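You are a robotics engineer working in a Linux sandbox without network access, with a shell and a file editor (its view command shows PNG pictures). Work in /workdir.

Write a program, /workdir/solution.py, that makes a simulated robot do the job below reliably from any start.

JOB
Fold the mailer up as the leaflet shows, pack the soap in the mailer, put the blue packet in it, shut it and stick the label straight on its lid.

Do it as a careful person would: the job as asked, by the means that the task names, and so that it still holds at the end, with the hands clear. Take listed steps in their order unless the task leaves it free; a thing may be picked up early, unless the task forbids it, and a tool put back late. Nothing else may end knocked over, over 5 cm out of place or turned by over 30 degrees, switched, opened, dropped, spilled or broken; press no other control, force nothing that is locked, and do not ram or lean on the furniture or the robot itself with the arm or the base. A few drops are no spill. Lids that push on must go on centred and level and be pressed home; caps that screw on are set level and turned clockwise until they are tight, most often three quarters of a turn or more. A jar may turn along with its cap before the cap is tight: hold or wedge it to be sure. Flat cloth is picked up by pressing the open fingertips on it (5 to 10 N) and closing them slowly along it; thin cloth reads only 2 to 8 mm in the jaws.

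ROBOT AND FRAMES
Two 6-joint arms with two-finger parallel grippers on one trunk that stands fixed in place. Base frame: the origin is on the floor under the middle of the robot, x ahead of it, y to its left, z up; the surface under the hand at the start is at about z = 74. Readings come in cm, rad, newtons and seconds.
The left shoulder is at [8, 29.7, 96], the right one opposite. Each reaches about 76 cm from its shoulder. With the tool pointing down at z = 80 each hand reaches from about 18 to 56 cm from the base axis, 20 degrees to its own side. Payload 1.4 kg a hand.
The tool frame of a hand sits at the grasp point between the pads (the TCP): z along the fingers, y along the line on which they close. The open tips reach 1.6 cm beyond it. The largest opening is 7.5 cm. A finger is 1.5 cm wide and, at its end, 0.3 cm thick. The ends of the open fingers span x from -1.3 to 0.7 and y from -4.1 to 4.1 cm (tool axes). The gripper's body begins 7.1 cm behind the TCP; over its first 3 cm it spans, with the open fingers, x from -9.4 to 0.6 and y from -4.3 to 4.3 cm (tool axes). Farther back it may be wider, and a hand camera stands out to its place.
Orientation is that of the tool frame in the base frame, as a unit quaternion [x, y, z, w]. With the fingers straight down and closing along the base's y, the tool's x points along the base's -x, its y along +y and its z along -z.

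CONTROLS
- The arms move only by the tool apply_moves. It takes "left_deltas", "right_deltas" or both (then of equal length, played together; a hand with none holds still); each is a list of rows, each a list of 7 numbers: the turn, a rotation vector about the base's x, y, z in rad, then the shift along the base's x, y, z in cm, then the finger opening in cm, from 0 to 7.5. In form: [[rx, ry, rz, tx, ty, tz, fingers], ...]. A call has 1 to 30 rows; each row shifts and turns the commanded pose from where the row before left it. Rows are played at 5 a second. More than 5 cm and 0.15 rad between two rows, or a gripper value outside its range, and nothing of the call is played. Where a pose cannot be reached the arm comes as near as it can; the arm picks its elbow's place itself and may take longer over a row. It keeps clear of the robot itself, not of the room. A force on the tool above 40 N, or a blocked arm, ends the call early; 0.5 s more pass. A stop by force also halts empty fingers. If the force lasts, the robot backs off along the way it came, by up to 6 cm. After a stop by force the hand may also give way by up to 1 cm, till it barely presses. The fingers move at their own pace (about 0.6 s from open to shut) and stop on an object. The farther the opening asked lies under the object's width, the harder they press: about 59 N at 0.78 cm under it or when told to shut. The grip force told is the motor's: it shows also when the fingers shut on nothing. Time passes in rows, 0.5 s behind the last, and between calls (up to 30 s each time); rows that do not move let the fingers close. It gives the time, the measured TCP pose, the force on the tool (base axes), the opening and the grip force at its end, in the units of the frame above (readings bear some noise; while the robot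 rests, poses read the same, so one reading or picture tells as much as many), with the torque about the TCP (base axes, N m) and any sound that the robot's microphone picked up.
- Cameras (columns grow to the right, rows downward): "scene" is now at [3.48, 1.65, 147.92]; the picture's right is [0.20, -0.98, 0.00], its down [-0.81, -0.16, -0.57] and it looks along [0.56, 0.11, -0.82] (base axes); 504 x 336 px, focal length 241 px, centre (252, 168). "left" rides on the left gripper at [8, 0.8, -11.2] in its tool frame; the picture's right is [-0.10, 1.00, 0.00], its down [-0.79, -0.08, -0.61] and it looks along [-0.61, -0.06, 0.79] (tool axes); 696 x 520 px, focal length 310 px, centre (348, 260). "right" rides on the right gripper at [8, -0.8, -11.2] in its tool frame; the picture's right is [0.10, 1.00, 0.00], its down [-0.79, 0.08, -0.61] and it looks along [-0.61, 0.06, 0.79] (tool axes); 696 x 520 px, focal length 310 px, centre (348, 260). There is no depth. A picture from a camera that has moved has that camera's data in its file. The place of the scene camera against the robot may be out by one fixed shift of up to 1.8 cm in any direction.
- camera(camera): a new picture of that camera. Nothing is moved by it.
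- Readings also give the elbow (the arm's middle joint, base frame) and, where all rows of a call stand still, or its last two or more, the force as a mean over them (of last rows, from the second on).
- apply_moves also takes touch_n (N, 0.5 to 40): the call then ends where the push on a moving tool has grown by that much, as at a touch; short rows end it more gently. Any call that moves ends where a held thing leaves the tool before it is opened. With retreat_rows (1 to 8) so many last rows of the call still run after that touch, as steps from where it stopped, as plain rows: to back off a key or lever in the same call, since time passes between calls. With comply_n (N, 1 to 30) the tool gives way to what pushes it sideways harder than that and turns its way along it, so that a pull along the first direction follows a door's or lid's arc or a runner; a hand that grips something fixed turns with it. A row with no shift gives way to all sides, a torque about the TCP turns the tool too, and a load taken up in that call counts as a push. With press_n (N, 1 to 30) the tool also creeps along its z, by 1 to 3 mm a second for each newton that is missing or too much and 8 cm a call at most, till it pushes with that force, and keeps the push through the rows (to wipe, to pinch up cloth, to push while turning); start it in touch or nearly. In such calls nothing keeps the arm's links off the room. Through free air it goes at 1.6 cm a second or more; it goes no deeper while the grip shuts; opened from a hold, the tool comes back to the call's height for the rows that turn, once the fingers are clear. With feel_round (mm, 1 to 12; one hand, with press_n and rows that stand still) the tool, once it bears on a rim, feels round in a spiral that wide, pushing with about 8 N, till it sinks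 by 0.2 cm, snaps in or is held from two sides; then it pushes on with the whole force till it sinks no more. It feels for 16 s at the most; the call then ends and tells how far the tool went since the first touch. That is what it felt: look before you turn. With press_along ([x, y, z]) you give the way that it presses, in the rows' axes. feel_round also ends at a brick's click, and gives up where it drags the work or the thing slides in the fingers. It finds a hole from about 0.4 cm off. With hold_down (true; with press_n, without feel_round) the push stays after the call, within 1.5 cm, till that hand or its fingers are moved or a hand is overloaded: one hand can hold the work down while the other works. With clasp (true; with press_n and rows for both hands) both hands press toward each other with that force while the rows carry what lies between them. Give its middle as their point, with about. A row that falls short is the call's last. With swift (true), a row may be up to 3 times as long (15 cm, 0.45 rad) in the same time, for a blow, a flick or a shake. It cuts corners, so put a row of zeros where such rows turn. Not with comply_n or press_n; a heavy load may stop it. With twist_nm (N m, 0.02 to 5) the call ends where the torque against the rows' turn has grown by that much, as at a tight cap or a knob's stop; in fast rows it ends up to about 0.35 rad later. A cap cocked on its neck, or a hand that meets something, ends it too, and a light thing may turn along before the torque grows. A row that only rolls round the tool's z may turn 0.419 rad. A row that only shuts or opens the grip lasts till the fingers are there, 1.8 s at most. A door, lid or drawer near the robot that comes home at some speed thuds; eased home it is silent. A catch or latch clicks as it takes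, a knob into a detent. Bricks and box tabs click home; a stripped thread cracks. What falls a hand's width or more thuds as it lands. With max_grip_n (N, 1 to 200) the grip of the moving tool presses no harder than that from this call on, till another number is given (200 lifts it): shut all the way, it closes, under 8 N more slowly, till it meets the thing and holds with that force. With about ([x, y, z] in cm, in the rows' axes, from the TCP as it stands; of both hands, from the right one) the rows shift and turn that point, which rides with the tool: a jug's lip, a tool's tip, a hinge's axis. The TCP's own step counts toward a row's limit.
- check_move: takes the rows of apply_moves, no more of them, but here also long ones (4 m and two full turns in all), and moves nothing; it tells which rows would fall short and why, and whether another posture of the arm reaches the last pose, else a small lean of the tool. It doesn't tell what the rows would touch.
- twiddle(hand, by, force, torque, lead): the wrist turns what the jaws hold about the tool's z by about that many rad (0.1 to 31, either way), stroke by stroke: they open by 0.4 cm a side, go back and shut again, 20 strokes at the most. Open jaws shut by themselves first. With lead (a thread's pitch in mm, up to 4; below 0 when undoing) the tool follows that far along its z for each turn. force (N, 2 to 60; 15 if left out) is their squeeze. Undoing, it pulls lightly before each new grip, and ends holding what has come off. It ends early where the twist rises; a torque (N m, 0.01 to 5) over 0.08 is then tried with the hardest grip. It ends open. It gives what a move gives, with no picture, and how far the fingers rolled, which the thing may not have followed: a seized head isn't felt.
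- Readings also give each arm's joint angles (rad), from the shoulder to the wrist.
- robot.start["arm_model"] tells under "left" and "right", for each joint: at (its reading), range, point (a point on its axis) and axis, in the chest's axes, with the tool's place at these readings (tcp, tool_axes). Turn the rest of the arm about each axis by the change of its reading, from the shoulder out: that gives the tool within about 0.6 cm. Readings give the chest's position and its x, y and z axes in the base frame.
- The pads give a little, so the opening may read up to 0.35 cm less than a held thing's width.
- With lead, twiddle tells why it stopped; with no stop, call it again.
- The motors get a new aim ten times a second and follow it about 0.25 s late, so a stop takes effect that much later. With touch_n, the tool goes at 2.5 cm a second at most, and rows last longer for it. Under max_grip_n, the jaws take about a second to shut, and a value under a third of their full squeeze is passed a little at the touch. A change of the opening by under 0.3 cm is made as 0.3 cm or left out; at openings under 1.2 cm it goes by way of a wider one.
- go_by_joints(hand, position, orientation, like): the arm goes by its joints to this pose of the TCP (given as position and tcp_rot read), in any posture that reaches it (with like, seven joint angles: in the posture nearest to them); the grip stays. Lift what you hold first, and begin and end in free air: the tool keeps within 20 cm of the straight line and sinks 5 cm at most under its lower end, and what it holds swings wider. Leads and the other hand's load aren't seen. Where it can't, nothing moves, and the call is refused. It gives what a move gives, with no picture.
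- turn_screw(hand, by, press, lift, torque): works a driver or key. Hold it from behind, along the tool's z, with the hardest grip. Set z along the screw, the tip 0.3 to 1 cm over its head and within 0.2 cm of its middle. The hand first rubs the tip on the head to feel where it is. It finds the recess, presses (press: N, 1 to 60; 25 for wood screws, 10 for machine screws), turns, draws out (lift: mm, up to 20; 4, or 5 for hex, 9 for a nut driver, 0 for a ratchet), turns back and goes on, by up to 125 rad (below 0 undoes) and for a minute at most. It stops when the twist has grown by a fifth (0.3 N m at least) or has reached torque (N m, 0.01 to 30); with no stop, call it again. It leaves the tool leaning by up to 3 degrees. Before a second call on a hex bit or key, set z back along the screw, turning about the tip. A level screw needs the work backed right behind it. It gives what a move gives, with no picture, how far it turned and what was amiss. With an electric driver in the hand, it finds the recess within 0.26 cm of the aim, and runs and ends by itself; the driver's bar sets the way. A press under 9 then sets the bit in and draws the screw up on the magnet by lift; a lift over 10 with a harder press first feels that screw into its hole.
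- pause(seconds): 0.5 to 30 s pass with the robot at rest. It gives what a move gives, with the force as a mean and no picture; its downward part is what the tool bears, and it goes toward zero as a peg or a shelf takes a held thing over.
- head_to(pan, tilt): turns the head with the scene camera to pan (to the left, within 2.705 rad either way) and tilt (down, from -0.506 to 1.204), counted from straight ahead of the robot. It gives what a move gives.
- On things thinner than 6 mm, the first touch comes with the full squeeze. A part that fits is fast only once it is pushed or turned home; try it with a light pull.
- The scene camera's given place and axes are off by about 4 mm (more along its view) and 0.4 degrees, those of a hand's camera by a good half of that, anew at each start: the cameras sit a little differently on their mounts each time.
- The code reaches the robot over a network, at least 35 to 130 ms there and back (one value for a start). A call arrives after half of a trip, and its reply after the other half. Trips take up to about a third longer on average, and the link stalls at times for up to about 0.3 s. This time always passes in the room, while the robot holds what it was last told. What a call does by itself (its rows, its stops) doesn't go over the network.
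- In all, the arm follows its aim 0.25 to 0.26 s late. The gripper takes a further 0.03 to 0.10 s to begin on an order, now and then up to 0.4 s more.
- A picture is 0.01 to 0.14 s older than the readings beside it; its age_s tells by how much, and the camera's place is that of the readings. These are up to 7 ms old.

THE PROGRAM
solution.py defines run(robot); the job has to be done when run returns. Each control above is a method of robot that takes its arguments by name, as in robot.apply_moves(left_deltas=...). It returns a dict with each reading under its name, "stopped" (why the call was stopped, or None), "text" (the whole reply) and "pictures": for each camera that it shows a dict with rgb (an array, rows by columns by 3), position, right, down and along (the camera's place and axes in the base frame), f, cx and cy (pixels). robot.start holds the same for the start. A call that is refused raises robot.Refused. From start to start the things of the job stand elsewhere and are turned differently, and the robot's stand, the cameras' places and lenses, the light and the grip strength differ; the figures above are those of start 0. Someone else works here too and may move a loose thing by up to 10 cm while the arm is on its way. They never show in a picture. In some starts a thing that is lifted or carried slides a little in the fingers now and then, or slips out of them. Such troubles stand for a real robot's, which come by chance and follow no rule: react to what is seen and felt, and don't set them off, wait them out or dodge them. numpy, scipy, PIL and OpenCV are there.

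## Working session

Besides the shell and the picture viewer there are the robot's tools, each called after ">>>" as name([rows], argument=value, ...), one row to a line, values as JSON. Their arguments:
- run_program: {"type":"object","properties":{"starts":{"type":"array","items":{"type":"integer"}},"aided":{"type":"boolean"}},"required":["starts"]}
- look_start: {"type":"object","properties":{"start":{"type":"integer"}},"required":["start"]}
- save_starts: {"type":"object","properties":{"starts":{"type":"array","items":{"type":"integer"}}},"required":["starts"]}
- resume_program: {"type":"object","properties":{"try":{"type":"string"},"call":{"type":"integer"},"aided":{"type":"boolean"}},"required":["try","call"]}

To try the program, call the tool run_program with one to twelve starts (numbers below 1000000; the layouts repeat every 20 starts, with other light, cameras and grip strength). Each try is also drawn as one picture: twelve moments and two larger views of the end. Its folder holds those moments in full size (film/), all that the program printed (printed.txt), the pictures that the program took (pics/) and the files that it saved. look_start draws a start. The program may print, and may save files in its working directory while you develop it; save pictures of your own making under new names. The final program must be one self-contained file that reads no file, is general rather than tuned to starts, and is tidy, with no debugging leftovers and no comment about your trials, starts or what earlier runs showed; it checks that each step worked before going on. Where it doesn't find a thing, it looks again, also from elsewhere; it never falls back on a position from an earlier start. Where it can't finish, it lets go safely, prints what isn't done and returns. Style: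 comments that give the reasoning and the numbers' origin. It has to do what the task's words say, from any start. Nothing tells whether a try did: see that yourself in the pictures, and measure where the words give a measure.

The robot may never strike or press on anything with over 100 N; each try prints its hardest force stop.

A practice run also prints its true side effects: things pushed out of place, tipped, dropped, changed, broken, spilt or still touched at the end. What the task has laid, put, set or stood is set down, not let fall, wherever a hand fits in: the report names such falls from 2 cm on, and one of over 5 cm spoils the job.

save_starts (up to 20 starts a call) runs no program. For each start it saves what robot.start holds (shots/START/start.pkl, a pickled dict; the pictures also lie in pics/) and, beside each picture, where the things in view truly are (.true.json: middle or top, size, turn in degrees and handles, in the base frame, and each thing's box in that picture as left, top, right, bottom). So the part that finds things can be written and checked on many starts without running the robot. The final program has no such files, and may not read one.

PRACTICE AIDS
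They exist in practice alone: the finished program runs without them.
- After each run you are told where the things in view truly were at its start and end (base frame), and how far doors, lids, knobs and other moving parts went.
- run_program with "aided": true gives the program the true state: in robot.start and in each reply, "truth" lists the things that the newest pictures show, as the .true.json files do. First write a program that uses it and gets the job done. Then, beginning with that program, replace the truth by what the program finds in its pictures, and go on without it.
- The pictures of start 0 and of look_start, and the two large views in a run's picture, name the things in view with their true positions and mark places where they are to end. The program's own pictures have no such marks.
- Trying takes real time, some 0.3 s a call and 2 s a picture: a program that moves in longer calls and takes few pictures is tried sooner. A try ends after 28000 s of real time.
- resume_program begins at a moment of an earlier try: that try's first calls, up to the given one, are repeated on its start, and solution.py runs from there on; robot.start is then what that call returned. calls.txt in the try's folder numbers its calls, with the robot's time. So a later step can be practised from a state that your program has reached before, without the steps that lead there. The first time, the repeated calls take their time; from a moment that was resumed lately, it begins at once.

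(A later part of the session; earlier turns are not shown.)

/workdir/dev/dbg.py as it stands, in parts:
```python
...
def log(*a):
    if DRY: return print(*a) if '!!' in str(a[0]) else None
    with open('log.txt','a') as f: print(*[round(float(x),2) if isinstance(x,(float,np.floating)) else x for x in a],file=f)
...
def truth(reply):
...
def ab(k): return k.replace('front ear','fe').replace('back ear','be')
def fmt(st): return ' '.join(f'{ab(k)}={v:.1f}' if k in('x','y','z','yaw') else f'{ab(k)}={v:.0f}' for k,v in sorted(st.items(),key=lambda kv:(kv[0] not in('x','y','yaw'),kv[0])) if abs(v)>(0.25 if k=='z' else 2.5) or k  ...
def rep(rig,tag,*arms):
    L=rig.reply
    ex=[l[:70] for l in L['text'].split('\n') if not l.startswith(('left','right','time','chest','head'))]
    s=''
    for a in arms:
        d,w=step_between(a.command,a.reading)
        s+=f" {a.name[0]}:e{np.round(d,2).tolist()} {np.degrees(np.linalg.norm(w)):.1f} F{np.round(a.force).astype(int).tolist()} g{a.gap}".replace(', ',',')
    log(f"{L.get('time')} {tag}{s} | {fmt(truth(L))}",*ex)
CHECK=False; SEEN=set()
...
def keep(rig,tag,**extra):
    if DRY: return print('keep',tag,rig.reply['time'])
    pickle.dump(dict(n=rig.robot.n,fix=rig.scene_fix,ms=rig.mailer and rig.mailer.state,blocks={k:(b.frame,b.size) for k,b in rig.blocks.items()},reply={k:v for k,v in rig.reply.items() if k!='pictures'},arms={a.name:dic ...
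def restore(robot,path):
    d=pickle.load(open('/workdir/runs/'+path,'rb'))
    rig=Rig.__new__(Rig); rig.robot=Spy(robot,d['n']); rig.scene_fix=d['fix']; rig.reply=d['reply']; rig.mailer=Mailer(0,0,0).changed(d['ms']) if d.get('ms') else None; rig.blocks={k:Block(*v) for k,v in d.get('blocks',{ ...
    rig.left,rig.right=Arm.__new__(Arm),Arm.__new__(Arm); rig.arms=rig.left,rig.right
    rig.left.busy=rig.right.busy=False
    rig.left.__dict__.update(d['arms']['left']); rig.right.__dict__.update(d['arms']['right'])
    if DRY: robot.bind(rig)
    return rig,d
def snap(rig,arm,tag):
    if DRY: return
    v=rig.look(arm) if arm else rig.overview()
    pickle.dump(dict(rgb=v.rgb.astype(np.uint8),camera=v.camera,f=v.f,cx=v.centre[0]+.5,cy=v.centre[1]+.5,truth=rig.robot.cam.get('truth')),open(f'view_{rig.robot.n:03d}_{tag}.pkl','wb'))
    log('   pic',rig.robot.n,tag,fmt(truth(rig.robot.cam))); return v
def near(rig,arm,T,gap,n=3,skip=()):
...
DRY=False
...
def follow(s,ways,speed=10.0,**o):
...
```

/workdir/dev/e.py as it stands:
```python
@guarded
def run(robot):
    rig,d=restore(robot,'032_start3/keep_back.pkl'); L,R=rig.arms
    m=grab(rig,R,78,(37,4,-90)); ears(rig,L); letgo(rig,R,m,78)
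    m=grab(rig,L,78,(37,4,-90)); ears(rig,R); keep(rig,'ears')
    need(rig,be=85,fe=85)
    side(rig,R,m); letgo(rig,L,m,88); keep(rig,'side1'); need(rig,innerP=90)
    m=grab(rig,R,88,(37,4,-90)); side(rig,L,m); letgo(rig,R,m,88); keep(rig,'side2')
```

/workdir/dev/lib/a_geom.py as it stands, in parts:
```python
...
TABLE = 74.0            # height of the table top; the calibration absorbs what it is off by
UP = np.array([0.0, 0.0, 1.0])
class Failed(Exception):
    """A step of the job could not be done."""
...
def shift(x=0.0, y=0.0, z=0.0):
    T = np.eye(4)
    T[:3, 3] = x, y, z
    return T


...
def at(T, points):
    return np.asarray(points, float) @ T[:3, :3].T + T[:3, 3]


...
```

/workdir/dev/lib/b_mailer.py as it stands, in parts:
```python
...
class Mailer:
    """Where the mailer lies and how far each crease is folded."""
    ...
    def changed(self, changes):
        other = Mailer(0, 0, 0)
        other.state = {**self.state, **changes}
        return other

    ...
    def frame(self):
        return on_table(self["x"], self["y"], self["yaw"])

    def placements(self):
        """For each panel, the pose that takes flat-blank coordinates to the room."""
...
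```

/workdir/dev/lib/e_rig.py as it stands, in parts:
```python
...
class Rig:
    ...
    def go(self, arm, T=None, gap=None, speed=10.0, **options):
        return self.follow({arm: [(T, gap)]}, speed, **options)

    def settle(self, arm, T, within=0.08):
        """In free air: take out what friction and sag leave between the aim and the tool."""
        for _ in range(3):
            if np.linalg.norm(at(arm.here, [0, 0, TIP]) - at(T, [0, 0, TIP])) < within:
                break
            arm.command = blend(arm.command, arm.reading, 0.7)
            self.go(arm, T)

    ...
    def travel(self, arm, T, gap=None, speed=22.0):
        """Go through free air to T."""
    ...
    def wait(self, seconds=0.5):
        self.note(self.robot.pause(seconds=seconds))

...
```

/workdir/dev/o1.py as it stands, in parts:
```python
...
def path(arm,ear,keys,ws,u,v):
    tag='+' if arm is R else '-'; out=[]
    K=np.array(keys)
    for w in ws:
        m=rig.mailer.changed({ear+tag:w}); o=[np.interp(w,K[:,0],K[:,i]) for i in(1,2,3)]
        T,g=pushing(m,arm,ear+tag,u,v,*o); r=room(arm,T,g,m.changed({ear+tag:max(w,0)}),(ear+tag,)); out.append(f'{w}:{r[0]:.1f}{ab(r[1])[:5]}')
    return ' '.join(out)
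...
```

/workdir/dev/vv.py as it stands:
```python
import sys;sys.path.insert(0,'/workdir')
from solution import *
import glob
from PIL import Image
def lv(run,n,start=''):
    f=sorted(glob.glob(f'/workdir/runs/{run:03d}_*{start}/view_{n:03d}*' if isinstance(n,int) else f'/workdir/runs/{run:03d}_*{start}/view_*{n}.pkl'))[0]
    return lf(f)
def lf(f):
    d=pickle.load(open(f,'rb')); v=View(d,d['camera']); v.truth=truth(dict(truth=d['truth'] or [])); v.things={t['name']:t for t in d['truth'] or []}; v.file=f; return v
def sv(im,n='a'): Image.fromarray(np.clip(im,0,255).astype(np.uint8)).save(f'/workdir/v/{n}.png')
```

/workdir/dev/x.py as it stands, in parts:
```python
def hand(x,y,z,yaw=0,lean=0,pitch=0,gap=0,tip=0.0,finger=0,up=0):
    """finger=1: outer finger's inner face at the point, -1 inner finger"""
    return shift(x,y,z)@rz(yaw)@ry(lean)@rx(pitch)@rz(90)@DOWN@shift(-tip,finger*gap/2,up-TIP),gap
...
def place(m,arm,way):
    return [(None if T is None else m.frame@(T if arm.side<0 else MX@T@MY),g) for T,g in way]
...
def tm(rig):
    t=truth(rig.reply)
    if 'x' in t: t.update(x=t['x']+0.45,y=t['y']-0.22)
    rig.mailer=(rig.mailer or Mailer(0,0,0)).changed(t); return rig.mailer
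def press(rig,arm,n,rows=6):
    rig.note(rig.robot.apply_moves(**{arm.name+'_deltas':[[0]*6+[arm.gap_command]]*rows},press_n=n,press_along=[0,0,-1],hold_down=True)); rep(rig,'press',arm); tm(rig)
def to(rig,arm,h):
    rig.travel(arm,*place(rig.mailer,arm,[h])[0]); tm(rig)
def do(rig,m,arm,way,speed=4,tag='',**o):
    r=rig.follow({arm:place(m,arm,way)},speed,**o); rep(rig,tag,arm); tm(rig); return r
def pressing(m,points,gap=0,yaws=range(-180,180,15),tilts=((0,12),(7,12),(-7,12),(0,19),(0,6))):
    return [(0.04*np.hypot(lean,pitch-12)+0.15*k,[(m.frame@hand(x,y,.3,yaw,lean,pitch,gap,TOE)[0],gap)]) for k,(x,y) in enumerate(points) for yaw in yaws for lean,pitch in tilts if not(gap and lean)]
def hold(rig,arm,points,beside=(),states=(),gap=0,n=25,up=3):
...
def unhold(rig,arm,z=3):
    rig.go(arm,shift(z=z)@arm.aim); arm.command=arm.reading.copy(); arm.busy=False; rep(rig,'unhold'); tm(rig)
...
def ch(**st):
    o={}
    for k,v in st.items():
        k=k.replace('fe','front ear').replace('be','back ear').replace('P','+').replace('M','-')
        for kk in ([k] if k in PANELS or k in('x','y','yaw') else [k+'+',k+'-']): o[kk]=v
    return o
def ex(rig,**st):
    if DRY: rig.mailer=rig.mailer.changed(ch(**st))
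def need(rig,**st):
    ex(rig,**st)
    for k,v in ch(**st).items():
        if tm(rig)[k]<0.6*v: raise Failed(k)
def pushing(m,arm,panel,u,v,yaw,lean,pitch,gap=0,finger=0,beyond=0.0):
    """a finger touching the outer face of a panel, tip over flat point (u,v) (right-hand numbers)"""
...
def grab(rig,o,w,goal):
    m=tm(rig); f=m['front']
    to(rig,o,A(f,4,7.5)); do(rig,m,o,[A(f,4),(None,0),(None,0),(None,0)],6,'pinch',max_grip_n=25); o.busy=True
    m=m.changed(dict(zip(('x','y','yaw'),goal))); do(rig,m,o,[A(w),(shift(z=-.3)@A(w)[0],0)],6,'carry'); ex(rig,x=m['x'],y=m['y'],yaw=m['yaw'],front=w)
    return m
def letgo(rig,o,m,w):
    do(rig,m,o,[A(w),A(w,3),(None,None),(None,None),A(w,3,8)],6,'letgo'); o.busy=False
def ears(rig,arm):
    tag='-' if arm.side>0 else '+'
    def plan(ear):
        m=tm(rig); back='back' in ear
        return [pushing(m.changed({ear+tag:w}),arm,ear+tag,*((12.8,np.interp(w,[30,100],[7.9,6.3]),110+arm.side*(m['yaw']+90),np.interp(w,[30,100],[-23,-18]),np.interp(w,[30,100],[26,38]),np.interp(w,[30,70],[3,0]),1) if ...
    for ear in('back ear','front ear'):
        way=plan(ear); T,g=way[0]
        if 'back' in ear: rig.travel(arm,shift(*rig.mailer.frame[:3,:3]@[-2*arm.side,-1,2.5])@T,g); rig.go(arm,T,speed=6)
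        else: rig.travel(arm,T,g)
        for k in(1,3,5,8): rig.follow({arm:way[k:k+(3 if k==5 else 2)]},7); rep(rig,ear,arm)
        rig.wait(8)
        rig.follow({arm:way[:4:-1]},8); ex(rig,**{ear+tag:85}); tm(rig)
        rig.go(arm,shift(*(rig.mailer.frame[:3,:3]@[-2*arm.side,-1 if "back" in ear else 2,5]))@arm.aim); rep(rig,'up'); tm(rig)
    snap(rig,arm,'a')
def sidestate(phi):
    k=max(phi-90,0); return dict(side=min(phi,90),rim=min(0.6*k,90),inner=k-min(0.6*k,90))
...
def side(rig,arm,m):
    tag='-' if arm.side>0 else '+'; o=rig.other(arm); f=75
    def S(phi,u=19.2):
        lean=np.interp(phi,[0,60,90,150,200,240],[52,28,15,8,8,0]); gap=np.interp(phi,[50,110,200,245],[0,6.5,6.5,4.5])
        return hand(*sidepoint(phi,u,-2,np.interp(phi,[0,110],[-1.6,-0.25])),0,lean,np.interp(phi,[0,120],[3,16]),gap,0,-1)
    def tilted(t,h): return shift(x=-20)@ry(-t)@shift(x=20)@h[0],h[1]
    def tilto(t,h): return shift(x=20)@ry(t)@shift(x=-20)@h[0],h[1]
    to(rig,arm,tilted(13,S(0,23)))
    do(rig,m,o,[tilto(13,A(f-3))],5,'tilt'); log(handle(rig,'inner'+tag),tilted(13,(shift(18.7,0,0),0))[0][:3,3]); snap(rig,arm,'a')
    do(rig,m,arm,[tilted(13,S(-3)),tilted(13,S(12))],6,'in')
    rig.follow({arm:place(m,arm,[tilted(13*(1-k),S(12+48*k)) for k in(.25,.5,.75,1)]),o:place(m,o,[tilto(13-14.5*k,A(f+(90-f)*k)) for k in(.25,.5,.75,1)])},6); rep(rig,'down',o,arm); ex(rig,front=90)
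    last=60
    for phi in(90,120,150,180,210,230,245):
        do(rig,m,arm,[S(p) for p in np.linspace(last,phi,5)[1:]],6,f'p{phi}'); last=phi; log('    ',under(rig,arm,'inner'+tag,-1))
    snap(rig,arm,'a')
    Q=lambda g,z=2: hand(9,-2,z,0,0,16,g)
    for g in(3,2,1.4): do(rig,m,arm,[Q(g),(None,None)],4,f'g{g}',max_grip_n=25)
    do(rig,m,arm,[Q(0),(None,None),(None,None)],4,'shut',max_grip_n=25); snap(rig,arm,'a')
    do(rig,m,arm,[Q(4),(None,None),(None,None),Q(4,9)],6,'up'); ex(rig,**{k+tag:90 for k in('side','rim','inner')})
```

```bash
cd /workdir; python3 - <<'E'
s=open('dev/x.py').read()
i=s.index('def ears('); j=s.index("def sidestate")
s=s[:i]+'''def keyed(t,table):
    K=np.array(table,float); return [np.interp(t,K[:,0],c) for c in K.T[1:]]
def ears(rig,arm):
    tag='-' if arm.side>0 else '+'
    for ear,v,K in(('front ear',-6.7,[(0,30,36,14),(60,10,42,20)]),('back ear',6.6,[(95,6,43,22),(142,-3,37,27)])):
        m=tm(rig); way=[pushing(m.changed({ear+tag:w}),arm,ear+tag,13.0,v,*keyed(w,K)) for w in [-15,*range(0,150,18)]]; T,g=way[0]
        rig.travel(arm,shift(*m.frame[:3,:3]@[-2*arm.side,0,2])@T,g); rig.go(arm,T,speed=6)
        for k in(1,3,5,8): rig.follow({arm:way[k:k+(3 if k==5 else 2)]},7); rep(rig,ear,arm)
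        need(rig,**{ear+tag:140}); rig.wait(10)
        rig.follow({arm:way[:3:-1]},8); ex(rig,**{ear+tag:85}); tm(rig)
        rig.go(arm,shift(*(m.frame[:3,:3]@[-4*arm.side,0,3]))@arm.aim); rep(rig,'up'); tm(rig)
    snap(rig,arm,'a')
'''+s[j:]
s=s.replace("rep(rig,tag,arm); tm(rig); return r","rep(rig,tag,arm); tm(rig)\n    if r and 'touch_n' not in o: raise Failed(r)\n    return r")
open('dev/x.py','w').write(s)
E
sed -i 's/(37,4,-90)/(38,4,-90)/g' dev/e.py; dev/dry
```

```text
   !! left trunk -0.4 ears:rig.travel(arm,shift(*m.frame[:3,:3]@[-2
   !! left trunk -0.4 ears:rig.travel(arm,shift(*m.frame[:3,:3]@[-2
   !! right trunk -0.4 ears:rig.travel(arm,shift(*m.frame[:3,:3]@[-2
   !! right trunk -0.4 ears:rig.travel(arm,shift(*m.frame[:3,:3]@[-2
keep ears 118
keep side1 147
keep side2 185
```

```bash
cd /workdir; sed -i 's/(38,4,-90)/(39,4,-90)/g' dev/e.py; cat dev/e.py; dev/dry
```

```text
@guarded
def run(robot):
    rig,d=restore(robot,'032_start3/keep_back.pkl'); L,R=rig.arms
    m=grab(rig,R,78,(39,4,-90)); ears(rig,L); letgo(rig,R,m,78)
    m=grab(rig,L,78,(39,4,-90)); ears(rig,R); keep(rig,'ears')
    need(rig,be=85,fe=85)
    side(rig,R,m); letgo(rig,L,m,88); keep(rig,'side1'); need(rig,innerP=90)
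    m=grab(rig,R,88,(39,4,-90)); side(rig,L,m); letgo(rig,R,m,88); keep(rig,'side2')
keep ears 117
keep side1 146
keep side2 185
```

>>> resume_program(try="032_start3", call=133, aided=true)

```text
start 3: the program ran to its end; ended at 367 s after 10 calls; force stops 0; side effects: pk box front is still touched; pk box left front ear is still touched; picture: runs/035_start3/film.png
truly, at the start (base frame, cm): mailer middle [37.1, 0.1, 74.1], turned -84.0 degrees; soap middle [57.1, 25.3, 74.9], turned -99.0 degrees; mailer inside top [37.5, 0.1, 74.3], turned -84.0 degrees; blue packet middle [35.8, 36.7, 74.8], turned -66.0 degrees; label middle [54.3, -26.1, 81.5], turned -86.0 degrees; mailer right front ear middle [30.6, -11.9, 74.1], turned to -0.0 degrees (shut 90.0, open 0.0); mailer right outer wall middle [38.3, -11.8, 74.1], turned to -0.0 degrees (shut 90.0, open 0.0); mailer front wall middle [29.3, -0.7, 74.1], turned to 0.0 degrees (shut 90.0, open 0.0); mailer right wall top middle [38.7, -14.8, 74.1], turned to -0.0 degrees (shut 90.0, open 0.0); mailer right inner wall middle [39.0, -17.7, 74.1], turned to 0.0 degrees (shut 90.0, open 0.0); mailer right back ear middle [45.9, -10.2, 74.1], turned to 0.0 degrees (shut 90.0, open 0.0); mailer left inner wall middle [35.2, 17.9, 74.1], turned to -0.0 degrees (shut 90.0, open 0.0); mailer back wall middle [44.8, 0.9, 74.1], turned to -0.0 degrees (shut 90.0, open 0.0); mailer left wall top middle [35.5, 15.0, 74.1], turned to -0.0 degrees (shut 90.0, open 0.0); mailer left outer wall middle [35.8, 12.0, 74.1], turned to -0.0 degrees (shut 90.0, open 0.0); mailer left front ear middle [28.3, 10.4, 74.1], turned to -0.0 degrees (shut 90.0, open 0.0)
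truly, at the end (base frame, cm): mailer middle [39.3, 4.0, 74.2], turned -91.0 degrees; soap middle [57.1, 25.3, 74.9], turned -99.0 degrees; mailer inside top [39.7, 4.0, 74.3], turned -91.0 degrees; blue packet middle [35.8, 36.7, 74.8], turned -66.0 degrees; label middle [54.3, -26.1, 81.5], turned -86.0 degrees; mailer left front ear middle [35.2, 11.4, 76.9], turned to 140.3 degrees (shut 90.0, open 0.0); mailer right front ear middle [33.3, -7.1, 76.6], turned to -1.3 degrees (shut 90.0, open 0.0); mailer front wall middle [33.6, 4.1, 76.7], turned to 77.0 degrees (shut 90.0, open 0.0); mailer left outer wall middle [39.6, 16.0, 74.2], turned to 0.2 degrees (shut 90.0, open 0.0); mailer left wall top middle [39.7, 19.0, 74.2], turned to 0.3 degrees (shut 90.0, open 0.0); mailer right outer wall middle [39.1, -8.0, 74.2], turned to 0.1 degrees (shut 90.0, open 0.0); mailer left back ear middle [45.2, 15.1, 76.6], turned to -1.3 degrees (shut 90.0, open 0.0); mailer left inner wall middle [39.7, 21.9, 74.2], turned to -0.0 degrees (shut 90.0, open 0.0); mailer right wall top middle [39.0, -11.0, 74.2], turned to -0.2 degrees (shut 90.0, open 0.0); mailer back wall middle [44.9, 3.9, 76.8], turned to 79.8 degrees (shut 90.0, open 0.0); mailer left lid wing middle [46.4, 13.9, 84.4], turned to 0.0 degrees (shut 90.0, open 0.0)
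truly, parts that move: mailer right front ear turns from 90 (shut) to 0 (open) degrees: -0 at the start, -1.3 to -0 on the way, -1.3 at the end; mailer right outer wall turns from 90 (shut) to 0 (open) degrees: -0 at the start, -0 to 0.1 on the way, 0.1 at the end; mailer front wall turns from 90 (shut) to 0 (open) degrees: 0 at the start, 0 to 77.6 on the way, 77 at the end; mailer right wall top turns from 90 (shut) to 0 (open) degrees: -0 at the start, -0.2 to -0 on the way, -0.2 at the end; mailer right inner wall turns from 90 (shut) to 0 (open) degrees: 0 at the start, 0 to 0.2 on the way, 0.2 at the end; mailer right back ear turns from 90 (shut) to 0 (open) degrees: 0 at the start, -1.3 to 0 on the way, -1.3 at the end; mailer left inner wall turns from 90 (shut) to 0 (open) degrees: -0 at the start, -0 to -0 on the way, -0 at the end; mailer back wall turns from 90 (shut) to 0 (open) degrees: -0 at the start, -0 to 84.8 on the way, 79.8 at the end
```

```bash
cd /workdir; dev/lg 200 210
```

```text
runs/035_start3
353.2 pinch r:e[0.26,0.06,-0.01] 0.5 F[0,1,-1] g0.25 | x=34.7 y=4.9 yaw=-99.1 back=79 front=73
355.1 carry r:e[0.28,0.19,0.13] 0.6 F[-1,-2,3] g0.26 | x=38.9 y=4.3 yaw=-90.1 back=85 front=78
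363.0 front ear l:e[-0.39,0.06,0.32] 1.0 F[-1,1,1] g0.0 | x=39.3 y=4.0 yaw=-91.3 back=80 front=77
364.7 front ear l:e[-0.37,0.17,0.08] 0.9 F[0,0,-2] g0.0 | x=39.3 y=4.0 yaw=-91.4 back=80 front=77
366.4 front ear l:e[0.06,0.09,0.1] 0.6 F[0,1,1] g0.0 | x=39.3 y=4.0 yaw=-91.3 back=80 front=77
367.4 front ear l:e[0.22,0.17,0.13] 0.8 F[2,0,-1] g0.0 | x=39.3 y=4.0 yaw=-91.3 back=80 front=77
    need(rig,**{ear+tag:140}); rig.wait(10)
    ~~~~^^^^^^^^^^^^^^^^^^^^^
  File "solution.py", line 1005, in need
    if tm(rig)[k]<0.6*v: raise Failed(k)
                         ^^^^^^^^^^^^^^^
<run_path>.Failed: front ear-
```

```bash
cd /workdir; python3 - <<'E'
s=open('dev/x.py').read()
s=s.replace("    if DRY: rig.mailer=rig.mailer.changed(ch(**st))","    rig.mailer=rig.mailer.changed(ch(**st)); tm(rig)")
open('dev/x.py','w').write(s)
E
dev/dry
```

```text
keep ears 117
keep side1 146
keep side2 185
```

>>> resume_program(try="032_start3", call=133, aided=true)

```text
start 3: the program ran to its end; ended at 547 s after 90 calls; force stops 0; side effects: none; picture: runs/036_start3/film.png
truly, at the start (base frame, cm): mailer middle [37.1, 0.1, 74.1], turned -84.0 degrees; soap middle [57.1, 25.3, 74.9], turned -99.0 degrees; mailer inside top [37.5, 0.1, 74.3], turned -84.0 degrees; blue packet middle [35.8, 36.7, 74.8], turned -66.0 degrees; label middle [54.3, -26.1, 81.5], turned -86.0 degrees; mailer right front ear middle [30.6, -11.9, 74.1], turned to -0.0 degrees (shut 90.0, open 0.0); mailer right outer wall middle [38.3, -11.8, 74.1], turned to -0.0 degrees (shut 90.0, open 0.0); mailer front wall middle [29.3, -0.7, 74.1], turned to 0.0 degrees (shut 90.0, open 0.0); mailer right wall top middle [38.7, -14.8, 74.1], turned to -0.0 degrees (shut 90.0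, open 0.0); mailer right inner wall middle [39.0, -17.7, 74.1], turned to 0.0 degrees (shut 90.0, open 0.0); mailer right back ear middle [45.9, -10.2, 74.1], turned to 0.0 degrees (shut 90.0, open 0.0); mailer left inner wall middle [35.2, 17.9, 74.1], turned to -0.0 degrees (shut 90.0, open 0.0); mailer back wall middle [44.8, 0.9, 74.1], turned to -0.0 degrees (shut 90.0, open 0.0); mailer left wall top middle [35.5, 15.0, 74.1], turned to -0.0 degrees (shut 90.0, open 0.0); mailer left outer wall middle [35.8, 12.0, 74.1], turned to -0.0 degrees (shut 90.0, open 0.0); mailer left front ear middle [28.3, 10.4, 74.1], turned to -0.0 degrees (shut 90.0, open 0.0)
truly, at the end (base frame, cm): mailer middle [39.1, 4.9, 74.1], turned -89.0 degrees; soap middle [57.1, 25.3, 74.9], turned -99.0 degrees; mailer inside top [39.5, 4.9, 74.3], turned -89.0 degrees; blue packet middle [35.8, 36.7, 74.8], turned -66.0 degrees; label middle [54.3, -26.1, 81.5], turned -86.0 degrees; mailer left inner wall middle [38.8, 15.8, 80.4], turned to 62.4 degrees (shut 90.0, open 0.0); mailer right front ear middle [35.7, -4.5, 77.1], turned to 82.1 degrees (shut 90.0, open 0.0); mailer left front ear middle [35.3, 14.0, 77.1], turned to 83.3 degrees (shut 90.0, open 0.0); mailer left wall top middle [38.8, 17.7, 78.5], turned to 29.7 degrees (shut 90.0, open 0.0); mailer right inner wall middle [39.4, -6.3, 80.1], turned to 65.8 degrees (shut 90.0, open 0.0); mailer left outer wall middle [38.8, 15.9, 76.2], turned to 49.2 degrees (shut 90.0, open 0.0); mailer front wall middle [33.3, 4.7, 76.7], turned to 76.2 degrees (shut 90.0, open 0.0); mailer left back ear middle [42.9, 14.7, 77.2], turned to 70.3 degrees (shut 90.0, open 0.0); mailer right wall top middle [39.4, -8.3, 78.2],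 turned to 32.6 degrees (shut 90.0, open 0.0); mailer right outer wall middle [39.4, -6.4, 76.0], turned to 44.5 degrees (shut 90.0, open 0.0); mailer left lid wing middle [47.4, 15.2, 83.9], turned to 0.2 degrees (shut 90.0, open 0.0)
truly, parts that move: mailer right front ear turns from 90 (shut) to 0 (open) degrees: -0 at the start, -1.3 to 138.3 on the way, 82.1 at the end; mailer right outer wall turns from 90 (shut) to 0 (open) degrees: -0 at the start, -0 to 90.5 on the way, 44.5 at the end; mailer front wall turns from 90 (shut) to 0 (open) degrees: 0 at the start, 0 to 90.3 on the way, 76.2 at the end; mailer right wall top turns from 90 (shut) to 0 (open) degrees: -0 at the start, -0.2 to 63.9 on the way, 32.6 at the end; mailer right inner wall turns from 90 (shut) to 0 (open) degrees: 0 at the start, 0 to 122.9 on the way, 65.8 at the end; mailer right back ear turns from 90 (shut) to 0 (open) degrees: 0 at the start, -1.3 to 124.1 on the way, 73.1 at the end; mailer left inner wall turns from 90 (shut) to 0 (open) degrees: -0 at the start, -0 to 113 on the way, 62.4 at the end; mailer back wall turns from 90 (shut) to 0 (open) degrees: -0 at the start, -0 to 86.1 on the way, 75.6 at the end
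```

```bash
cd /workdir; dev/lg 200 190
```

```text
runs/036_start3
353.2 pinch r:e[0.26,0.02,-0.02] 0.4 F[0,1,-1] g0.25 | x=34.7 y=4.9 yaw=-99.1 back=79 front=73
355.1 carry r:e[0.32,0.09,0.13] 0.5 F[-1,-2,0] g0.25 | x=38.9 y=4.3 yaw=-89.9 back=85 front=77
363.0 front ear l:e[-0.4,0.05,0.27] 0.8 F[-1,0,0] g0.0 | x=39.2 y=4.0 yaw=-91.0 back=80 front=77
364.7 front ear l:e[-0.37,0.16,0.07] 1.1 F[0,1,-1] g0.0 | x=39.4 y=4.0 yaw=-91.3 back=80 front=77
366.4 front ear l:e[0.04,0.13,0.08] 0.8 F[-1,2,1] g0.0 | x=39.4 y=4.0 yaw=-91.2 back=80 front=77
367.4 front ear l:e[0.26,0.16,0.17] 1.0 F[1,0,-1] g0.0 | x=39.4 y=4.0 yaw=-91.1 back=80 front=77
381.2 up | x=39.3 y=4.0 yaw=-91.0 back=80 front=77
387.9 back ear l:e[0.15,0.13,-0.31] 0.7 F[3,0,-1] g0.0 | x=39.2 y=4.2 yaw=-90.1 back=80 be-=11 front=78
389.3 back ear l:e[0.43,0.27,-0.42] 0.9 F[2,1,0] g0.0 | x=39.1 y=4.3 yaw=-89.7 back=80 be-=41 front=78
391.2 back ear l:e[0.06,0.46,-0.48] 1.2 F[2,2,-1] g0.0 | x=39.3 y=4.0 yaw=-91.2 back=81 be-=102 front=77
392.6 back ear l:e[0.27,1.03,-0.71] 3.5 F[2,5,-1] g0.0 | x=40.0 y=3.3 yaw=-95.8 back=86 be-=108 front=76 wing-=11
406.6 up | x=39.5 y=3.9 yaw=-91.6 back=80 be-=64 front=77
   pic 157 a x=39.5 y=3.9 yaw=-91.6 be-=64 front=77 fe-=83
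409.5 letgo r:e[0.24,0.01,-0.06] 0.8 F[1,-1,0] g2.95 | x=39.4 y=4.0 yaw=-91.2 be-=64 front=76 fe-=83
419.8 pinch l:e[0.03,0.07,-0.31] 0.4 F[1,-1,0] g0.24 | x=39.5 y=4.0 yaw=-91.0 back=79 be-=64 front=76 fe-=83
420.9 carry l:e[0.4,0.04,-0.05] 0.8 F[0,0,5] g0.24 | x=39.1 y=4.2 yaw=-90.0 back=79 be-=64 front=77 fe-=83
428.7 front ear r:e[-0.1,0.0,-0.11] 0.8 F[0,-2,2] g0.0 | x=39.3 y=4.4 yaw=-88.4 back=79 be-=64 front=77 fe+=15 fe-=83
430.1 front ear r:e[-0.24,-0.08,-0.24] 1.1 F[-2,-1,0] g0.0 | x=39.3 y=4.4 yaw=-88.3 back=79 be-=64 front=77 fe+=44 fe-=83
431.6 front ear r:e[0.1,-0.13,-0.17] 0.8 F[-1,0,0] g0.0 | x=39.3 y=4.4 yaw=-88.3 be-=64 front=77 fe+=102 fe-=83
432.7 front ear r:e[0.4,-0.04,0.07] 1.2 F[0,1,0] g0.0 | x=39.3 y=4.4 yaw=-88.4 back=79 be-=64 front=77 fe+=138 fe-=83
446.5 up | x=39.3 y=4.4 yaw=-88.7 back=79 be-=64 front=77 fe+=82 fe-=83
451.6 back ear r:e[0.36,0.04,-0.14] 0.8 F[0,0,-1] g0.0 | x=39.3 y=4.4 yaw=-89.0 be+=11 be-=64 front=77 fe+=82 fe-=83
453.1 back ear r:e[0.51,-0.19,-0.19] 1.3 F[2,-1,-1] g0.0 | x=39.2 y=4.3 yaw=-89.3 be+=41 be-=64 front=77 fe+=82 fe-=83
454.7 back ear r:e[0.29,-0.35,-0.28] 1.3 F[0,-2,-1] g0.0 | x=39.4 y=4.5 yaw=-88.1 back=80 be+=101 be-=64 front=77 fe+=82 fe-=83 wing+=3
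456.2 back ear r:e[0.05,-0.36,-0.33] 1.2 F[-1,-2,0] g0.0 | x=39.8 y=5.0 yaw=-85.8 back=77 be+=122 be-=64 front=76 fe+=82 fe-=83
470.4 up | x=39.5 y=4.6 yaw=-88.1 be+=73 be-=64 front=77 fe+=82 fe-=83
   pic 180 a x=39.5 y=4.6 yaw=-88.1 be+=73 be-=64 front=77 fe+=82 fe-=83
KEEP ears call 180
474.5 tilt l:e[-0.01,0.27,-0.36] 0.9 F[0,0,-1] g0.24 | x=38.5 y=5.0 yaw=-89.0 back=77 be+=73 be-=64 front=68 fe-=83 side-=3 tilt=13 z=3.9
[array([19.3 , -0.04,  8.2 ])] [17.71  0.    8.71]
   pic 183 a x=38.5 y=5.0 yaw=-89.0 back=77 be+=73 be-=64 front=68 fe-=83 side-=3 tilt=13 z=3.9
476.7 in r:e[0.35,0.07,-0.24] 1.2 F[1,0,-1] g0.0 | x=38.4 y=5.0 yaw=-89.0 back=77 be+=73 be-=64 front=68 fe+=82 fe-=83 inner+=4 rim+=4 side+=9 side-=3 tilt=13 z=3.9
479.1 down l:e[-0.01,0.05,-0.01] 0.9 F[-2,3,4] g0.25 r:e[0.22,-0.13,-0.03] 0.9 F[0,-1,2] g1.09 | x=38.7 y=4.2 yaw=-89.8 be+=74 be-=64 front=90 fe+=86 fe-=83 inner+=8 rim+=9 side+=49
480.6 p90 r:e[0.14,-0.17,-0.06] 1.1 F[0,-2,0] g4.36 | x=38.7 y=4.2 yaw=-89.8 be+=86 be-=64 front=90 fe+=89 fe-=83 inner+=7 rim+=8 side+=81
     [19.37 -1.23 -0.27 19.03 -2.73 -0.15]
482.1 p120 r:e[0.13,-0.34,-0.04] 0.9 F[-1,-3,1] g6.49 | x=38.7 y=4.2 yaw=-89.8 be+=90 be-=64 front=90 fe+=90 fe-=83 inner+=12 rim+=14 side+=90
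     [19.17 -1.25 -0.4  18.83 -2.74 -0.13]
483.5 p150 r:e[0.16,-0.34,0.07] 1.0 F[-1,-1,2] g6.48 | x=38.8 y=4.2 yaw=-89.8 be+=93 be-=64 front=90 fe+=90 fe-=83 inner+=14 rim+=42 side+=90
     [18.99 -1.24 -0.51 18.8  -2.73 -0.12]
485.0 p180 r:e[0.09,-0.36,0.14] 1.1 F[2,-2,2] g6.48 | x=38.8 y=4.2 yaw=-89.8 be+=97 be-=64 front=90 fe+=90 fe-=83 inner+=26 rim+=61 side+=90
     [18.74 -1.31 -0.5  18.78 -2.79 -0.07]
487.0 p210 r:e[0.24,0.2,0.22] 0.8 F[-1,-1,2] g6.09 | x=38.8 y=4.2 yaw=-89.8 be+=98 be-=64 front=90 fe+=90 fe-=83 inner+=52 rim+=64 side+=90
     [19.24 -1.14 -0.49 19.49 -2.63 -0.13]
488.4 p230 r:e[0.41,0.49,0.14] 1.5 F[-1,0,2] g5.15 | x=38.8 y=4.2 yaw=-89.8 back=74 be+=90 be-=64 front=90 fe+=89 fe-=83 inner+=72 rim+=61 side+=88
     [19.72 -0.98 -0.35 20.04 -2.47 -0.04]
489.9 p245 r:e[0.51,0.76,0.21] 1.9 F[0,1,2] g4.46 | x=38.8 y=4.2 yaw=-89.8 back=74 be+=89 be-=64 front=90 fe+=89 fe-=83 inner+=84 rim+=58 side+=88
     [19.76 -0.89 -0.24 20.12 -2.37  0.03]
   pic 193 a x=38.8 y=4.2 yaw=-89.8 back=74 be+=89 be-=64 front=90 fe+=89 fe-=83 inner+=84 rim+=58 side+=88
491.2 g3 r:e[0.52,0.69,0.17] 1.7 F[1,1,3] g2.98 | x=38.8 y=4.1 yaw=-89.8 back=74 be+=89 be-=64 front=90 fe+=89 fe-=83 inner+=97 rim+=55 side+=88
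492.9 g2 r:e[0.47,0.4,0.13] 1.3 F[1,1,4] g2.13 | x=38.8 y=4.1 yaw=-89.8 back=75 be+=89 be-=64 front=90 fe+=89 fe-=83 inner+=111 rim+=50 side+=89
494.3 g1.4 r:e[0.48,0.22,0.13] 1.2 F[1,1,2] g1.66 | x=38.8 y=4.1 yaw=-89.8 back=75 be+=89 be-=64 front=90 fe+=90 fe-=83 inner+=117 rim+=50 side+=90
495.6 shut r:e[0.42,0.1,0.1] 1.1 F[1,0,3] g1.23 | x=38.8 y=4.1 yaw=-89.8 back=76 be+=90 be-=64 front=90 fe+=90 fe-=83 inner+=122 rim+=51 side+=90
   pic 198 a x=38.8 y=4.1 yaw=-89.8 be+=90 be-=64 front=90 fe+=90 fe-=83 inner+=123 rim+=51 side+=90
498.4 up r:e[0.12,0.13,-0.19] 0.4 F[-1,0,0] g3.98 | x=38.8 y=3.9 yaw=-89.8 be+=75 be-=64 front=90 fe+=86 fe-=83 inner+=66 rim+=33 side+=51
501.1 letgo l:e[0.06,0.06,-0.35] 0.2 F[0,0,0] g3.04 | x=38.9 y=3.9 yaw=-89.8 be+=75 be-=64 front=76 fe+=82 fe-=83 inner+=66 rim+=33 side+=51
KEEP side1 call 200
512.1 pinch r:e[0.25,0.07,-0.04] 0.3 F[-1,0,0] g0.25 | x=39.1 y=4.0 yaw=-89.3 back=76 be+=74 be-=64 front=76 fe+=82 fe-=83 inner+=66 rim+=33 side+=49
513.8 carry r:e[0.46,0.08,0.1] 1.0 F[0,0,4] g0.25 | x=39.2 y=4.2 yaw=-90.1 back=76 be+=74 be-=64 front=87 fe+=83 fe-=83 inner+=66 rim+=33 side+=48
520.8 tilt r:e[0.07,-0.06,-0.18] 0.4 F[1,1,0] g0.25 | x=38.6 y=3.6 yaw=-90.0 back=76 be+=73 front=59 fe+=82 fe-=83 inner+=66 rim+=33 side+=48 tilt=18 z=3.1
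[array([-19.2,   0.1,   7.9])] [17.71  0.    8.71]
   pic 206 a x=38.6 y=3.6 yaw=-90.0 back=76 be+=73 front=59 fe+=82 fe-=83 inner+=66 rim+=33 side+=48 tilt=18 z=3.1
523.0 in l:e[0.22,0.24,-0.35] 0.9 F[1,1,-1] g0.0 | x=38.5 y=3.5 yaw=-90.0 be+=73 be-=64 front=60 fe+=82 fe-=83 inner+=66 inner-=4 rim+=33 rim-=4 side+=48 side-=8 tilt=18 z=3.0
525.4 down r:e[0.07,-0.11,0.19] 0.5 F[-2,-4,8] g0.26 l:e[0.04,0.33,-0.29] 0.7 F[1,3,0] g1.09 | x=38.9 y=4.1 yaw=-90.0 be+=73 be-=68 front=90 fe+=86 fe-=86 inner+=66 inner-=9 rim+=33 rim-=10 
526.9 p90 l:e[0.05,0.2,-0.28] 0.6 F[0,1,0] g4.33 | x=38.9 y=4.0 yaw=-90.0 be+=73 be-=85 front=90 fe+=86 fe-=89 inner+=66 inner-=7 rim+=33 rim-=8 side+=47 side-=80
     [19.12 -1.45 -0.4  18.8  -2.96 -0.28]
528.4 p120 l:e[-0.05,0.28,-0.15] 0.6 F[0,2,3] g6.48 | x=38.9 y=4.0 yaw=-90.0 be+=73 be-=91 front=90 fe+=86 fe-=90 inner+=66 inner-=12 rim+=33 rim-=14 side+=47 side-=90
     [19.02 -1.56 -0.44 18.68 -3.05 -0.18]
529.8 p150 l:e[-0.04,0.28,-0.14] 0.6 F[0,1,1] g6.48 | x=38.9 y=4.0 yaw=-90.0 be+=73 be-=94 front=90 fe+=86 fe-=90 inner+=66 inner-=14 rim+=33 rim-=43 side+=47 side-=90
     [18.76 -1.54 -0.5  18.58 -3.03 -0.1 ]
531.3 p180 l:e[-0.06,0.34,-0.09] 0.7 F[0,1,3] g6.48 | x=38.9 y=4.0 yaw=-90.0 be+=73 be-=98 front=90 fe+=86 fe-=90 inner+=66 inner-=30 rim+=33 rim-=59 side+=47 side-=90
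     [18.56 -1.56 -0.38 18.61 -3.05  0.06]
533.3 p210 l:e[0.01,-0.14,0.05] 1.2 F[0,1,3] g6.08 | x=38.9 y=4.1 yaw=-90.0 be+=73 be-=97 front=90 fe+=86 fe-=90 inner+=66 inner-=60 rim+=33 rim-=58 side+=47 side-=90
     [19.16 -1.49 -0.3  19.42 -2.97  0.06]
535.2 p230 l:e[0.24,-0.45,-0.05] 1.6 F[-1,0,2] g5.1 | x=38.9 y=4.1 yaw=-89.9 be+=73 be-=88 front=90 fe+=86 fe-=89 inner+=66 inner-=82 rim+=33 rim-=53 side+=47 side-=88
     [19.8  -1.26 -0.12 20.12 -2.74  0.18]
536.7 p245 l:e[0.28,-0.77,0.13] 2.5 F[0,-1,2] g4.53 | x=38.9 y=4.3 yaw=-89.8 be+=73 be-=89 front=90 fe+=86 fe-=89 inner+=66 inner-=90 rim+=33 rim-=50 side+=47 side-=88
     [19.96 -1.25  0.01 20.31 -2.73  0.29]
   pic 216 a x=38.9 y=4.3 yaw=-89.8 be+=73 be-=89 front=90 fe+=86 fe-=89 inner+=66 inner-=90 rim+=33 rim-=49 side+=47 side-=88
537.9 g3 l:e[0.29,-0.49,-0.04] 2.0 F[1,-1,0] g3.3 | x=38.9 y=4.6 yaw=-89.7 be+=73 be-=89 front=89 fe+=85 fe-=89 inner+=66 inner-=103 rim+=33 rim-=45 side+=47 side-=89
539.0 g2 l:e[0.25,-0.37,-0.09] 1.6 F[-1,1,0] g2.8 | x=38.9 y=4.6 yaw=-89.7 be+=73 be-=89 front=89 fe+=85 fe-=89 inner+=66 inner-=111 rim+=33 rim-=42 side+=47 side-=89
540.0 g1.4 l:e[0.32,-0.25,-0.06] 1.7 F[0,0,0] g2.69 | x=38.9 y=4.6 yaw=-89.8 be+=73 be-=89 front=89 fe+=85 fe-=89 inner+=66 inner-=113 rim+=33 rim-=41 side+=47 side-=89
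541.5 shut l:e[0.32,-0.25,-0.06] 1.7 F[0,0,0] g2.68 | x=38.9 y=4.6 yaw=-89.8 be+=73 be-=89 front=89 fe+=85 fe-=89 inner+=66 inner-=113 rim+=33 rim-=41 side+=47 side-=89
   pic 221 a x=38.9 y=4.6 yaw=-89.8 be+=73 be-=89 front=89 fe+=85 fe-=89 inner+=66 inner-=113 rim+=33 rim-=41 side+=47 side-=89
544.3 up l:e[0.05,-0.0,-0.25] 0.6 F[0,-1,0] g3.98 | x=38.9 y=5.2 yaw=-89.0 be+=73 be-=71 front=89 fe+=85 fe-=86 inner+=66 inner-=63 rim+=33 rim-=30 side+=47 side-=50
546.9 letgo r:e[0.29,0.12,-0.09] 0.5 F[0,0,-1] g2.95 | x=39.1 y=4.9 yaw=-88.7 be-=70 front=76 fe+=82 fe-=83 inner+=66 inner-=62 rim+=33 rim-=30 side+=44 side-=49
KEEP side2 call 223
```

```bash
cd /workdir; cat >> dev/x.py <<'E'
def earhold(rig,arm):
    tag='-' if arm.side>0 else '+'; m=tm(rig)
    def H(mm,dz=0,dg=0):
        P=mm.changed(dict(x=0,y=0,yaw=0)).placements()
        a,b=[at(P[e+tag],[-arm.side*12.0,s*9.62,0.15])*[-arm.side,1,1]-[0,0,TABLE] for e,s in(('front ear',-1),('back ear',1))]
        d=b-a
        return hand(*((a+b)/2+dz*UP),np.degrees(np.arctan2(d[1],d[0])),0,3,np.linalg.norm(d)-0.5+dg)
    up=m.changed(dict(front=92,back=92))
    to(rig,arm,H(m,1.5)); rig.settle(arm,place(m,arm,[H(m,1.0)])[0][0]); snap(rig,arm,'a')
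    do(rig,m,arm,[H(m,-0.1)],2,'touch')
    for t in(.5,1): do(rig,m,arm,[H(m.changed({k:m[k]+t*(92-m[k]) for k in('front','back')}),-0.1-0.1*t)],2,'in')
    press(rig,arm,8); arm.busy=True; snap(rig,arm,'a')
def roll(rig,arm,m):
    tag='-' if arm.side>0 else '+'; s0=np.array([tm(rig)[k+tag] for k in('side','rim','inner')])
    def S(st,out=0):
        phi=sum(st); P=Mailer(0,0,0).changed(ch(side=st[0],rim=st[1],inner=st[2])).placements()['inner+']
        lean=np.interp(phi,[0,60,90,150,200,240],[52,28,15,8,8,0]); gap=np.interp(phi,[50,110,200,245],[0,6.5,6.5,4.5])
        return hand(*(at(P,[19.0,-2,np.interp(phi,[0,110],[-1.6,-0.25])-out])-[0,0,TABLE]),0,lean,np.interp(phi,[0,120],[3,16]),gap,0,-1)
    K=[s0,np.maximum(s0,[92,15,12]),np.maximum(s0,[92,80,20]),np.array([92,92,65])]
    to(rig,arm,S(s0,1.5))
    for a,b in zip(K,K[1:]):
        for half in np.linspace(a,b,7)[1:].reshape(2,3,3):
            do(rig,m,arm,[S(s) for s in half],6,f'p{half[-1].sum():.0f}')
    Q=lambda g,z=2: hand(9,-2,z,0,0,16,g)
    for g in(3,2): do(rig,m,arm,[Q(g),(None,None)],4,f'g{g}',max_grip_n=25)
    do(rig,m,arm,[Q(0),(None,None),(None,None)],4,'shut',max_grip_n=25); snap(rig,arm,'a')
    do(rig,m,arm,[Q(4),(None,None),(None,None),Q(4,9)],6,'up'); ex(rig,**{k+tag:90 for k in('side','rim','inner')})
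E
python3 - <<'E'
d=open('/workdir/dev/dbg.py').read()
d=d.replace('''    log(f"{L.get('time')} {tag}{s} | {fmt(truth(L))}",*ex)''','''    t=truth(L); c={k:v for k,v in t.items() if abs(v-LAST.get(k,0))>(0.35 if k in'xyz' else 1.9)}; LAST.update(c)
    log(f"{L.get('time'):.0f} {tag}{s} |",*[f'{ab(k)}={v:.1f}' if k in'xyz' else f'{ab(k)}={v:.0f}' for k,v in c.items()],*ex)
LAST={}''').replace("np.round(d,2).tolist()","np.round(d,1).tolist()").replace("log('   pic',rig.robot.n,tag,fmt(truth(rig.robot.cam)))","log('   pic',rig.robot.n)")
open('/workdir/dev/dbg.py','w').write(d)
E
cat > dev/e.py <<'E'
@guarded
def run(robot):
    rig,d=restore(robot,'036_start3/keep_side1.pkl'); L,R=rig.arms
    earhold(rig,L); roll(rig,R,tm(rig)); unhold(rig,L); snap(rig,R,'a'); keep(rig,'side1'); need(rig,rimP=90)
    m=grab(rig,R,88,(39,4,-90)); side(rig,L,m); letgo(rig,R,m,88); keep(rig,'side2')
E
sed -i 's/o=rig.other(arm); f=75/o=rig.other(arm); f=tm(rig)["front"]/' dev/x.py; dev/dry
```

```text
keep side1 24
keep side2 62
```

>>> resume_program(try="036_start3", call=200, aided=true)

```text
start 3: the program ran to its end; ended at 526 s after 20 calls; force stops 0; side effects: pk box left front ear is still touched; picture: runs/037_start3/film.png
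truly, at the start (base frame, cm): mailer middle [37.1, 0.1, 74.1], turned -84.0 degrees; soap middle [57.1, 25.3, 74.9], turned -99.0 degrees; mailer inside top [37.5, 0.1, 74.3], turned -84.0 degrees; blue packet middle [35.8, 36.7, 74.8], turned -66.0 degrees; label middle [54.3, -26.1, 81.5], turned -86.0 degrees; mailer right front ear middle [30.6, -11.9, 74.1], turned to -0.0 degrees (shut 90.0, open 0.0); mailer right outer wall middle [38.3, -11.8, 74.1], turned to -0.0 degrees (shut 90.0, open 0.0); mailer front wall middle [29.3, -0.7, 74.1], turned to 0.0 degrees (shut 90.0, open 0.0); mailer right wall top middle [38.7, -14.8, 74.1], turned to -0.0 degrees (shut 90.0, open 0.0); mailer right inner wall middle [39.0, -17.7, 74.1], turned to 0.0 degrees (shut 90.0, open 0.0); mailer right back ear middle [45.9, -10.2, 74.1], turned to 0.0 degrees (shut 90.0, open 0.0); mailer left inner wall middle [35.2, 17.9, 74.1], turned to -0.0 degrees (shut 90.0, open 0.0); mailer back wall middle [44.8, 0.9, 74.1], turned to -0.0 degrees (shut 90.0, open 0.0); mailer left wall top middle [35.5, 15.0, 74.1], turned to -0.0 degrees (shut 90.0, open 0.0); mailer left outer wall middle [35.8, 12.0, 74.1], turned to -0.0 degrees (shut 90.0, open 0.0); mailer left front ear middle [28.3, 10.4, 74.1], turned to -0.0 degrees (shut 90.0, open 0.0)
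truly, at the end (base frame, cm): mailer middle [38.1, 5.1, 74.1], turned -87.0 degrees; soap middle [57.1, 25.3, 74.9], turned -99.0 degrees; mailer inside top [38.5, 5.1, 74.3], turned -87.0 degrees; blue packet middle [35.8, 36.7, 74.8], turned -66.0 degrees; label middle [54.3, -26.1, 81.5], turned -86.0 degrees; mailer right inner wall middle [38.8, -6.6, 80.5], turned to -4.2 degrees (shut 90.0, open 0.0); mailer left back ear middle [41.7, 15.7, 77.0], turned to 50.6 degrees (shut 90.0, open 0.0); mailer right wall top middle [38.8, -8.0, 77.9], turned to 81.8 degrees (shut 90.0, open 0.0); mailer right front ear middle [35.8, -4.1, 76.5], turned to 87.7 degrees (shut 90.0, open 0.0); mailer left front ear middle [34.8, 14.1, 76.5], turned to 84.7 degrees (shut 90.0, open 0.0); mailer right outer wall middle [38.7, -6.2, 75.9], turned to 41.1 degrees (shut 90.0, open 0.0); mailer left outer wall middle [37.5, 17.1, 74.2], turned to 0.4 degrees (shut 90.0, open 0.0); mailer right back ear middle [42.4, -4.3, 77.2], turned to 73.2 degrees (shut 90.0, open 0.0); mailer left wall top middle [37.3, 20.0, 74.2], turned to 1.2 degrees (shut 90.0, open 0.0); mailer left lid wing middle [45.6, 15.6, 84.1], turned to 0.2 degrees (shut 90.0, open 0.0); mailer left inner wall middle [37.1, 22.9, 74.3], turned to 0.9 degrees (shut 90.0, open 0.0)
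truly, parts that move: mailer right front ear turns from 90 (shut) to 0 (open) degrees: -0 at the start, -1.3 to 138.3 on the way, 87.7 at the end; mailer right outer wall turns from 90 (shut) to 0 (open) degrees: -0 at the start, -0 to 90.5 on the way, 41.1 at the end; mailer front wall turns from 90 (shut) to 0 (open) degrees: 0 at the start, 0 to 90.3 on the way, 76.2 at the end; mailer right wall top turns from 90 (shut) to 0 (open) degrees: -0 at the start, -0.2 to 141.8 on the way, 81.8 at the end; mailer right inner wall turns from 90 (shut) to 0 (open) degrees: 0 at the start, -24.5 to 122.9 on the way, -4.2 at the end; mailer right back ear turns from 90 (shut) to 0 (open) degrees: 0 at the start, -1.3 to 124.1 on the way, 73.2 at the end; mailer left inner wall turns from 90 (shut) to 0 (open) degrees: -0 at the start, -0 to 0.9 on the way, 0.9 at the end; mailer back wall turns from 90 (shut) to 0 (open) degrees: -0 at the start, -0 to 86.1 on the way, 76.1 at the end
```

```bash
cd /workdir; dev/lg 200 190
```

```text
runs/037_start3
   pic 203
506 touch l:e[0.0,0.1,0.1] 0.2 F[-1,0,5] g6.54 | x=38.9 y=3.9 yaw=-90 inner+=66 be-=62 fe-=82 fe+=82 rim+=33 side+=51 be+=75
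507 in l:e[0.2,0.3,0.2] 0.9 F[-1,1,5] g5.32 | be-=55 fe-=77
509 in l:e[0.4,0.2,0.1] 1.2 F[-1,0,2] g4.09 | be-=50 side+=48
510 press l:e[0.5,0.1,-0.7] 1.2 F[0,0,8] g3.78 | be-=47 fe+=88
   pic 208
514 p169 r:e[0.2,-0.1,-0.1] 0.6 F[-2,-2,0] g6.48 | inner+=74 rim+=36 side+=57 be+=78
516 p191 r:e[-0.0,-1.2,-0.1] 3.0 F[-1,-4,5] g6.51 | x=38.5 inner+=67 rim+=40 side+=46 be+=73
517 p214 r:e[-0.1,-1.9,-0.2] 5.4 F[-1,-6,4] g5.89 | y=4.4 yaw=-88 be-=50 rim+=48 side+=29 fe-=80
518 p238 r:e[-0.1,-1.4,0.5] 3.8 F[-2,-4,13] g4.99 | y=5.1 inner+=52 rim+=72 side+=25 fe-=84
519 p243 r:e[-0.1,-1.2,0.5] 3.6 F[-2,-2,17] g4.75 | inner+=24 rim+=99 be+=76
521 p249 r:e[-0.1,-1.0,0.5] 3.0 F[-3,-3,16] g4.69 | inner+=6 side+=21 rim+=115
522 g3 r:e[-0.1,-0.9,0.6] 2.9 F[-2,-2,14] g4.43 | inner+=-21 side+=24 rim+=139 be+=80
523 g2 r:e[-0.1,-0.9,0.6] 2.9 F[-2,-2,18] g4.42 | inner+=-24 rim+=141
524 shut r:e[-0.1,-0.9,0.6] 2.9 F[-3,-2,16] g4.42 |
   pic 219
526 up r:e[0.0,0.0,0.0] 0.0 F[0,0,0] g3.87 | x=38.1 inner+=-4 rim+=82 side+=41 be+=73 stopped in row 7 (right hand): the held thing left the tool; the comma
    do(rig,m,arm,[Q(4),(None,None),(None,None),Q(4,9)],6,'up'); ex(rig,**{k+tag:90 for k in('side','rim','inner')})
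    ~~^^^^^^^^^^^^^^^^^^^^^^^^^^^^^^^^^^^^^^^^^^^^^^^^^^^^^^^^
  File "solution.py", line 949, in do
    if r and 'touch_n' not in o: raise Failed(r)
                                 ^^^^^^^^^^^^^^^
<run_path>.Failed: stopped in row 7 (right hand): the held thing left the tool; the commanded pose is now the measured one
```

```bash
cd /workdir; python3 - <<'E'
import sys; sys.path.insert(0,'dev')
from vv import *
ims=[lv(37,203).rgb[::-1,::-1],lv(37,208).rgb[::-1,::-1],lv(36,193).rgb[::-1,::-1],lv(36,198).rgb[::-1,::-1]]
sv(np.vstack([np.hstack(ims[:2]),np.hstack(ims[2:])]))
E
```

```text
(no output)
```

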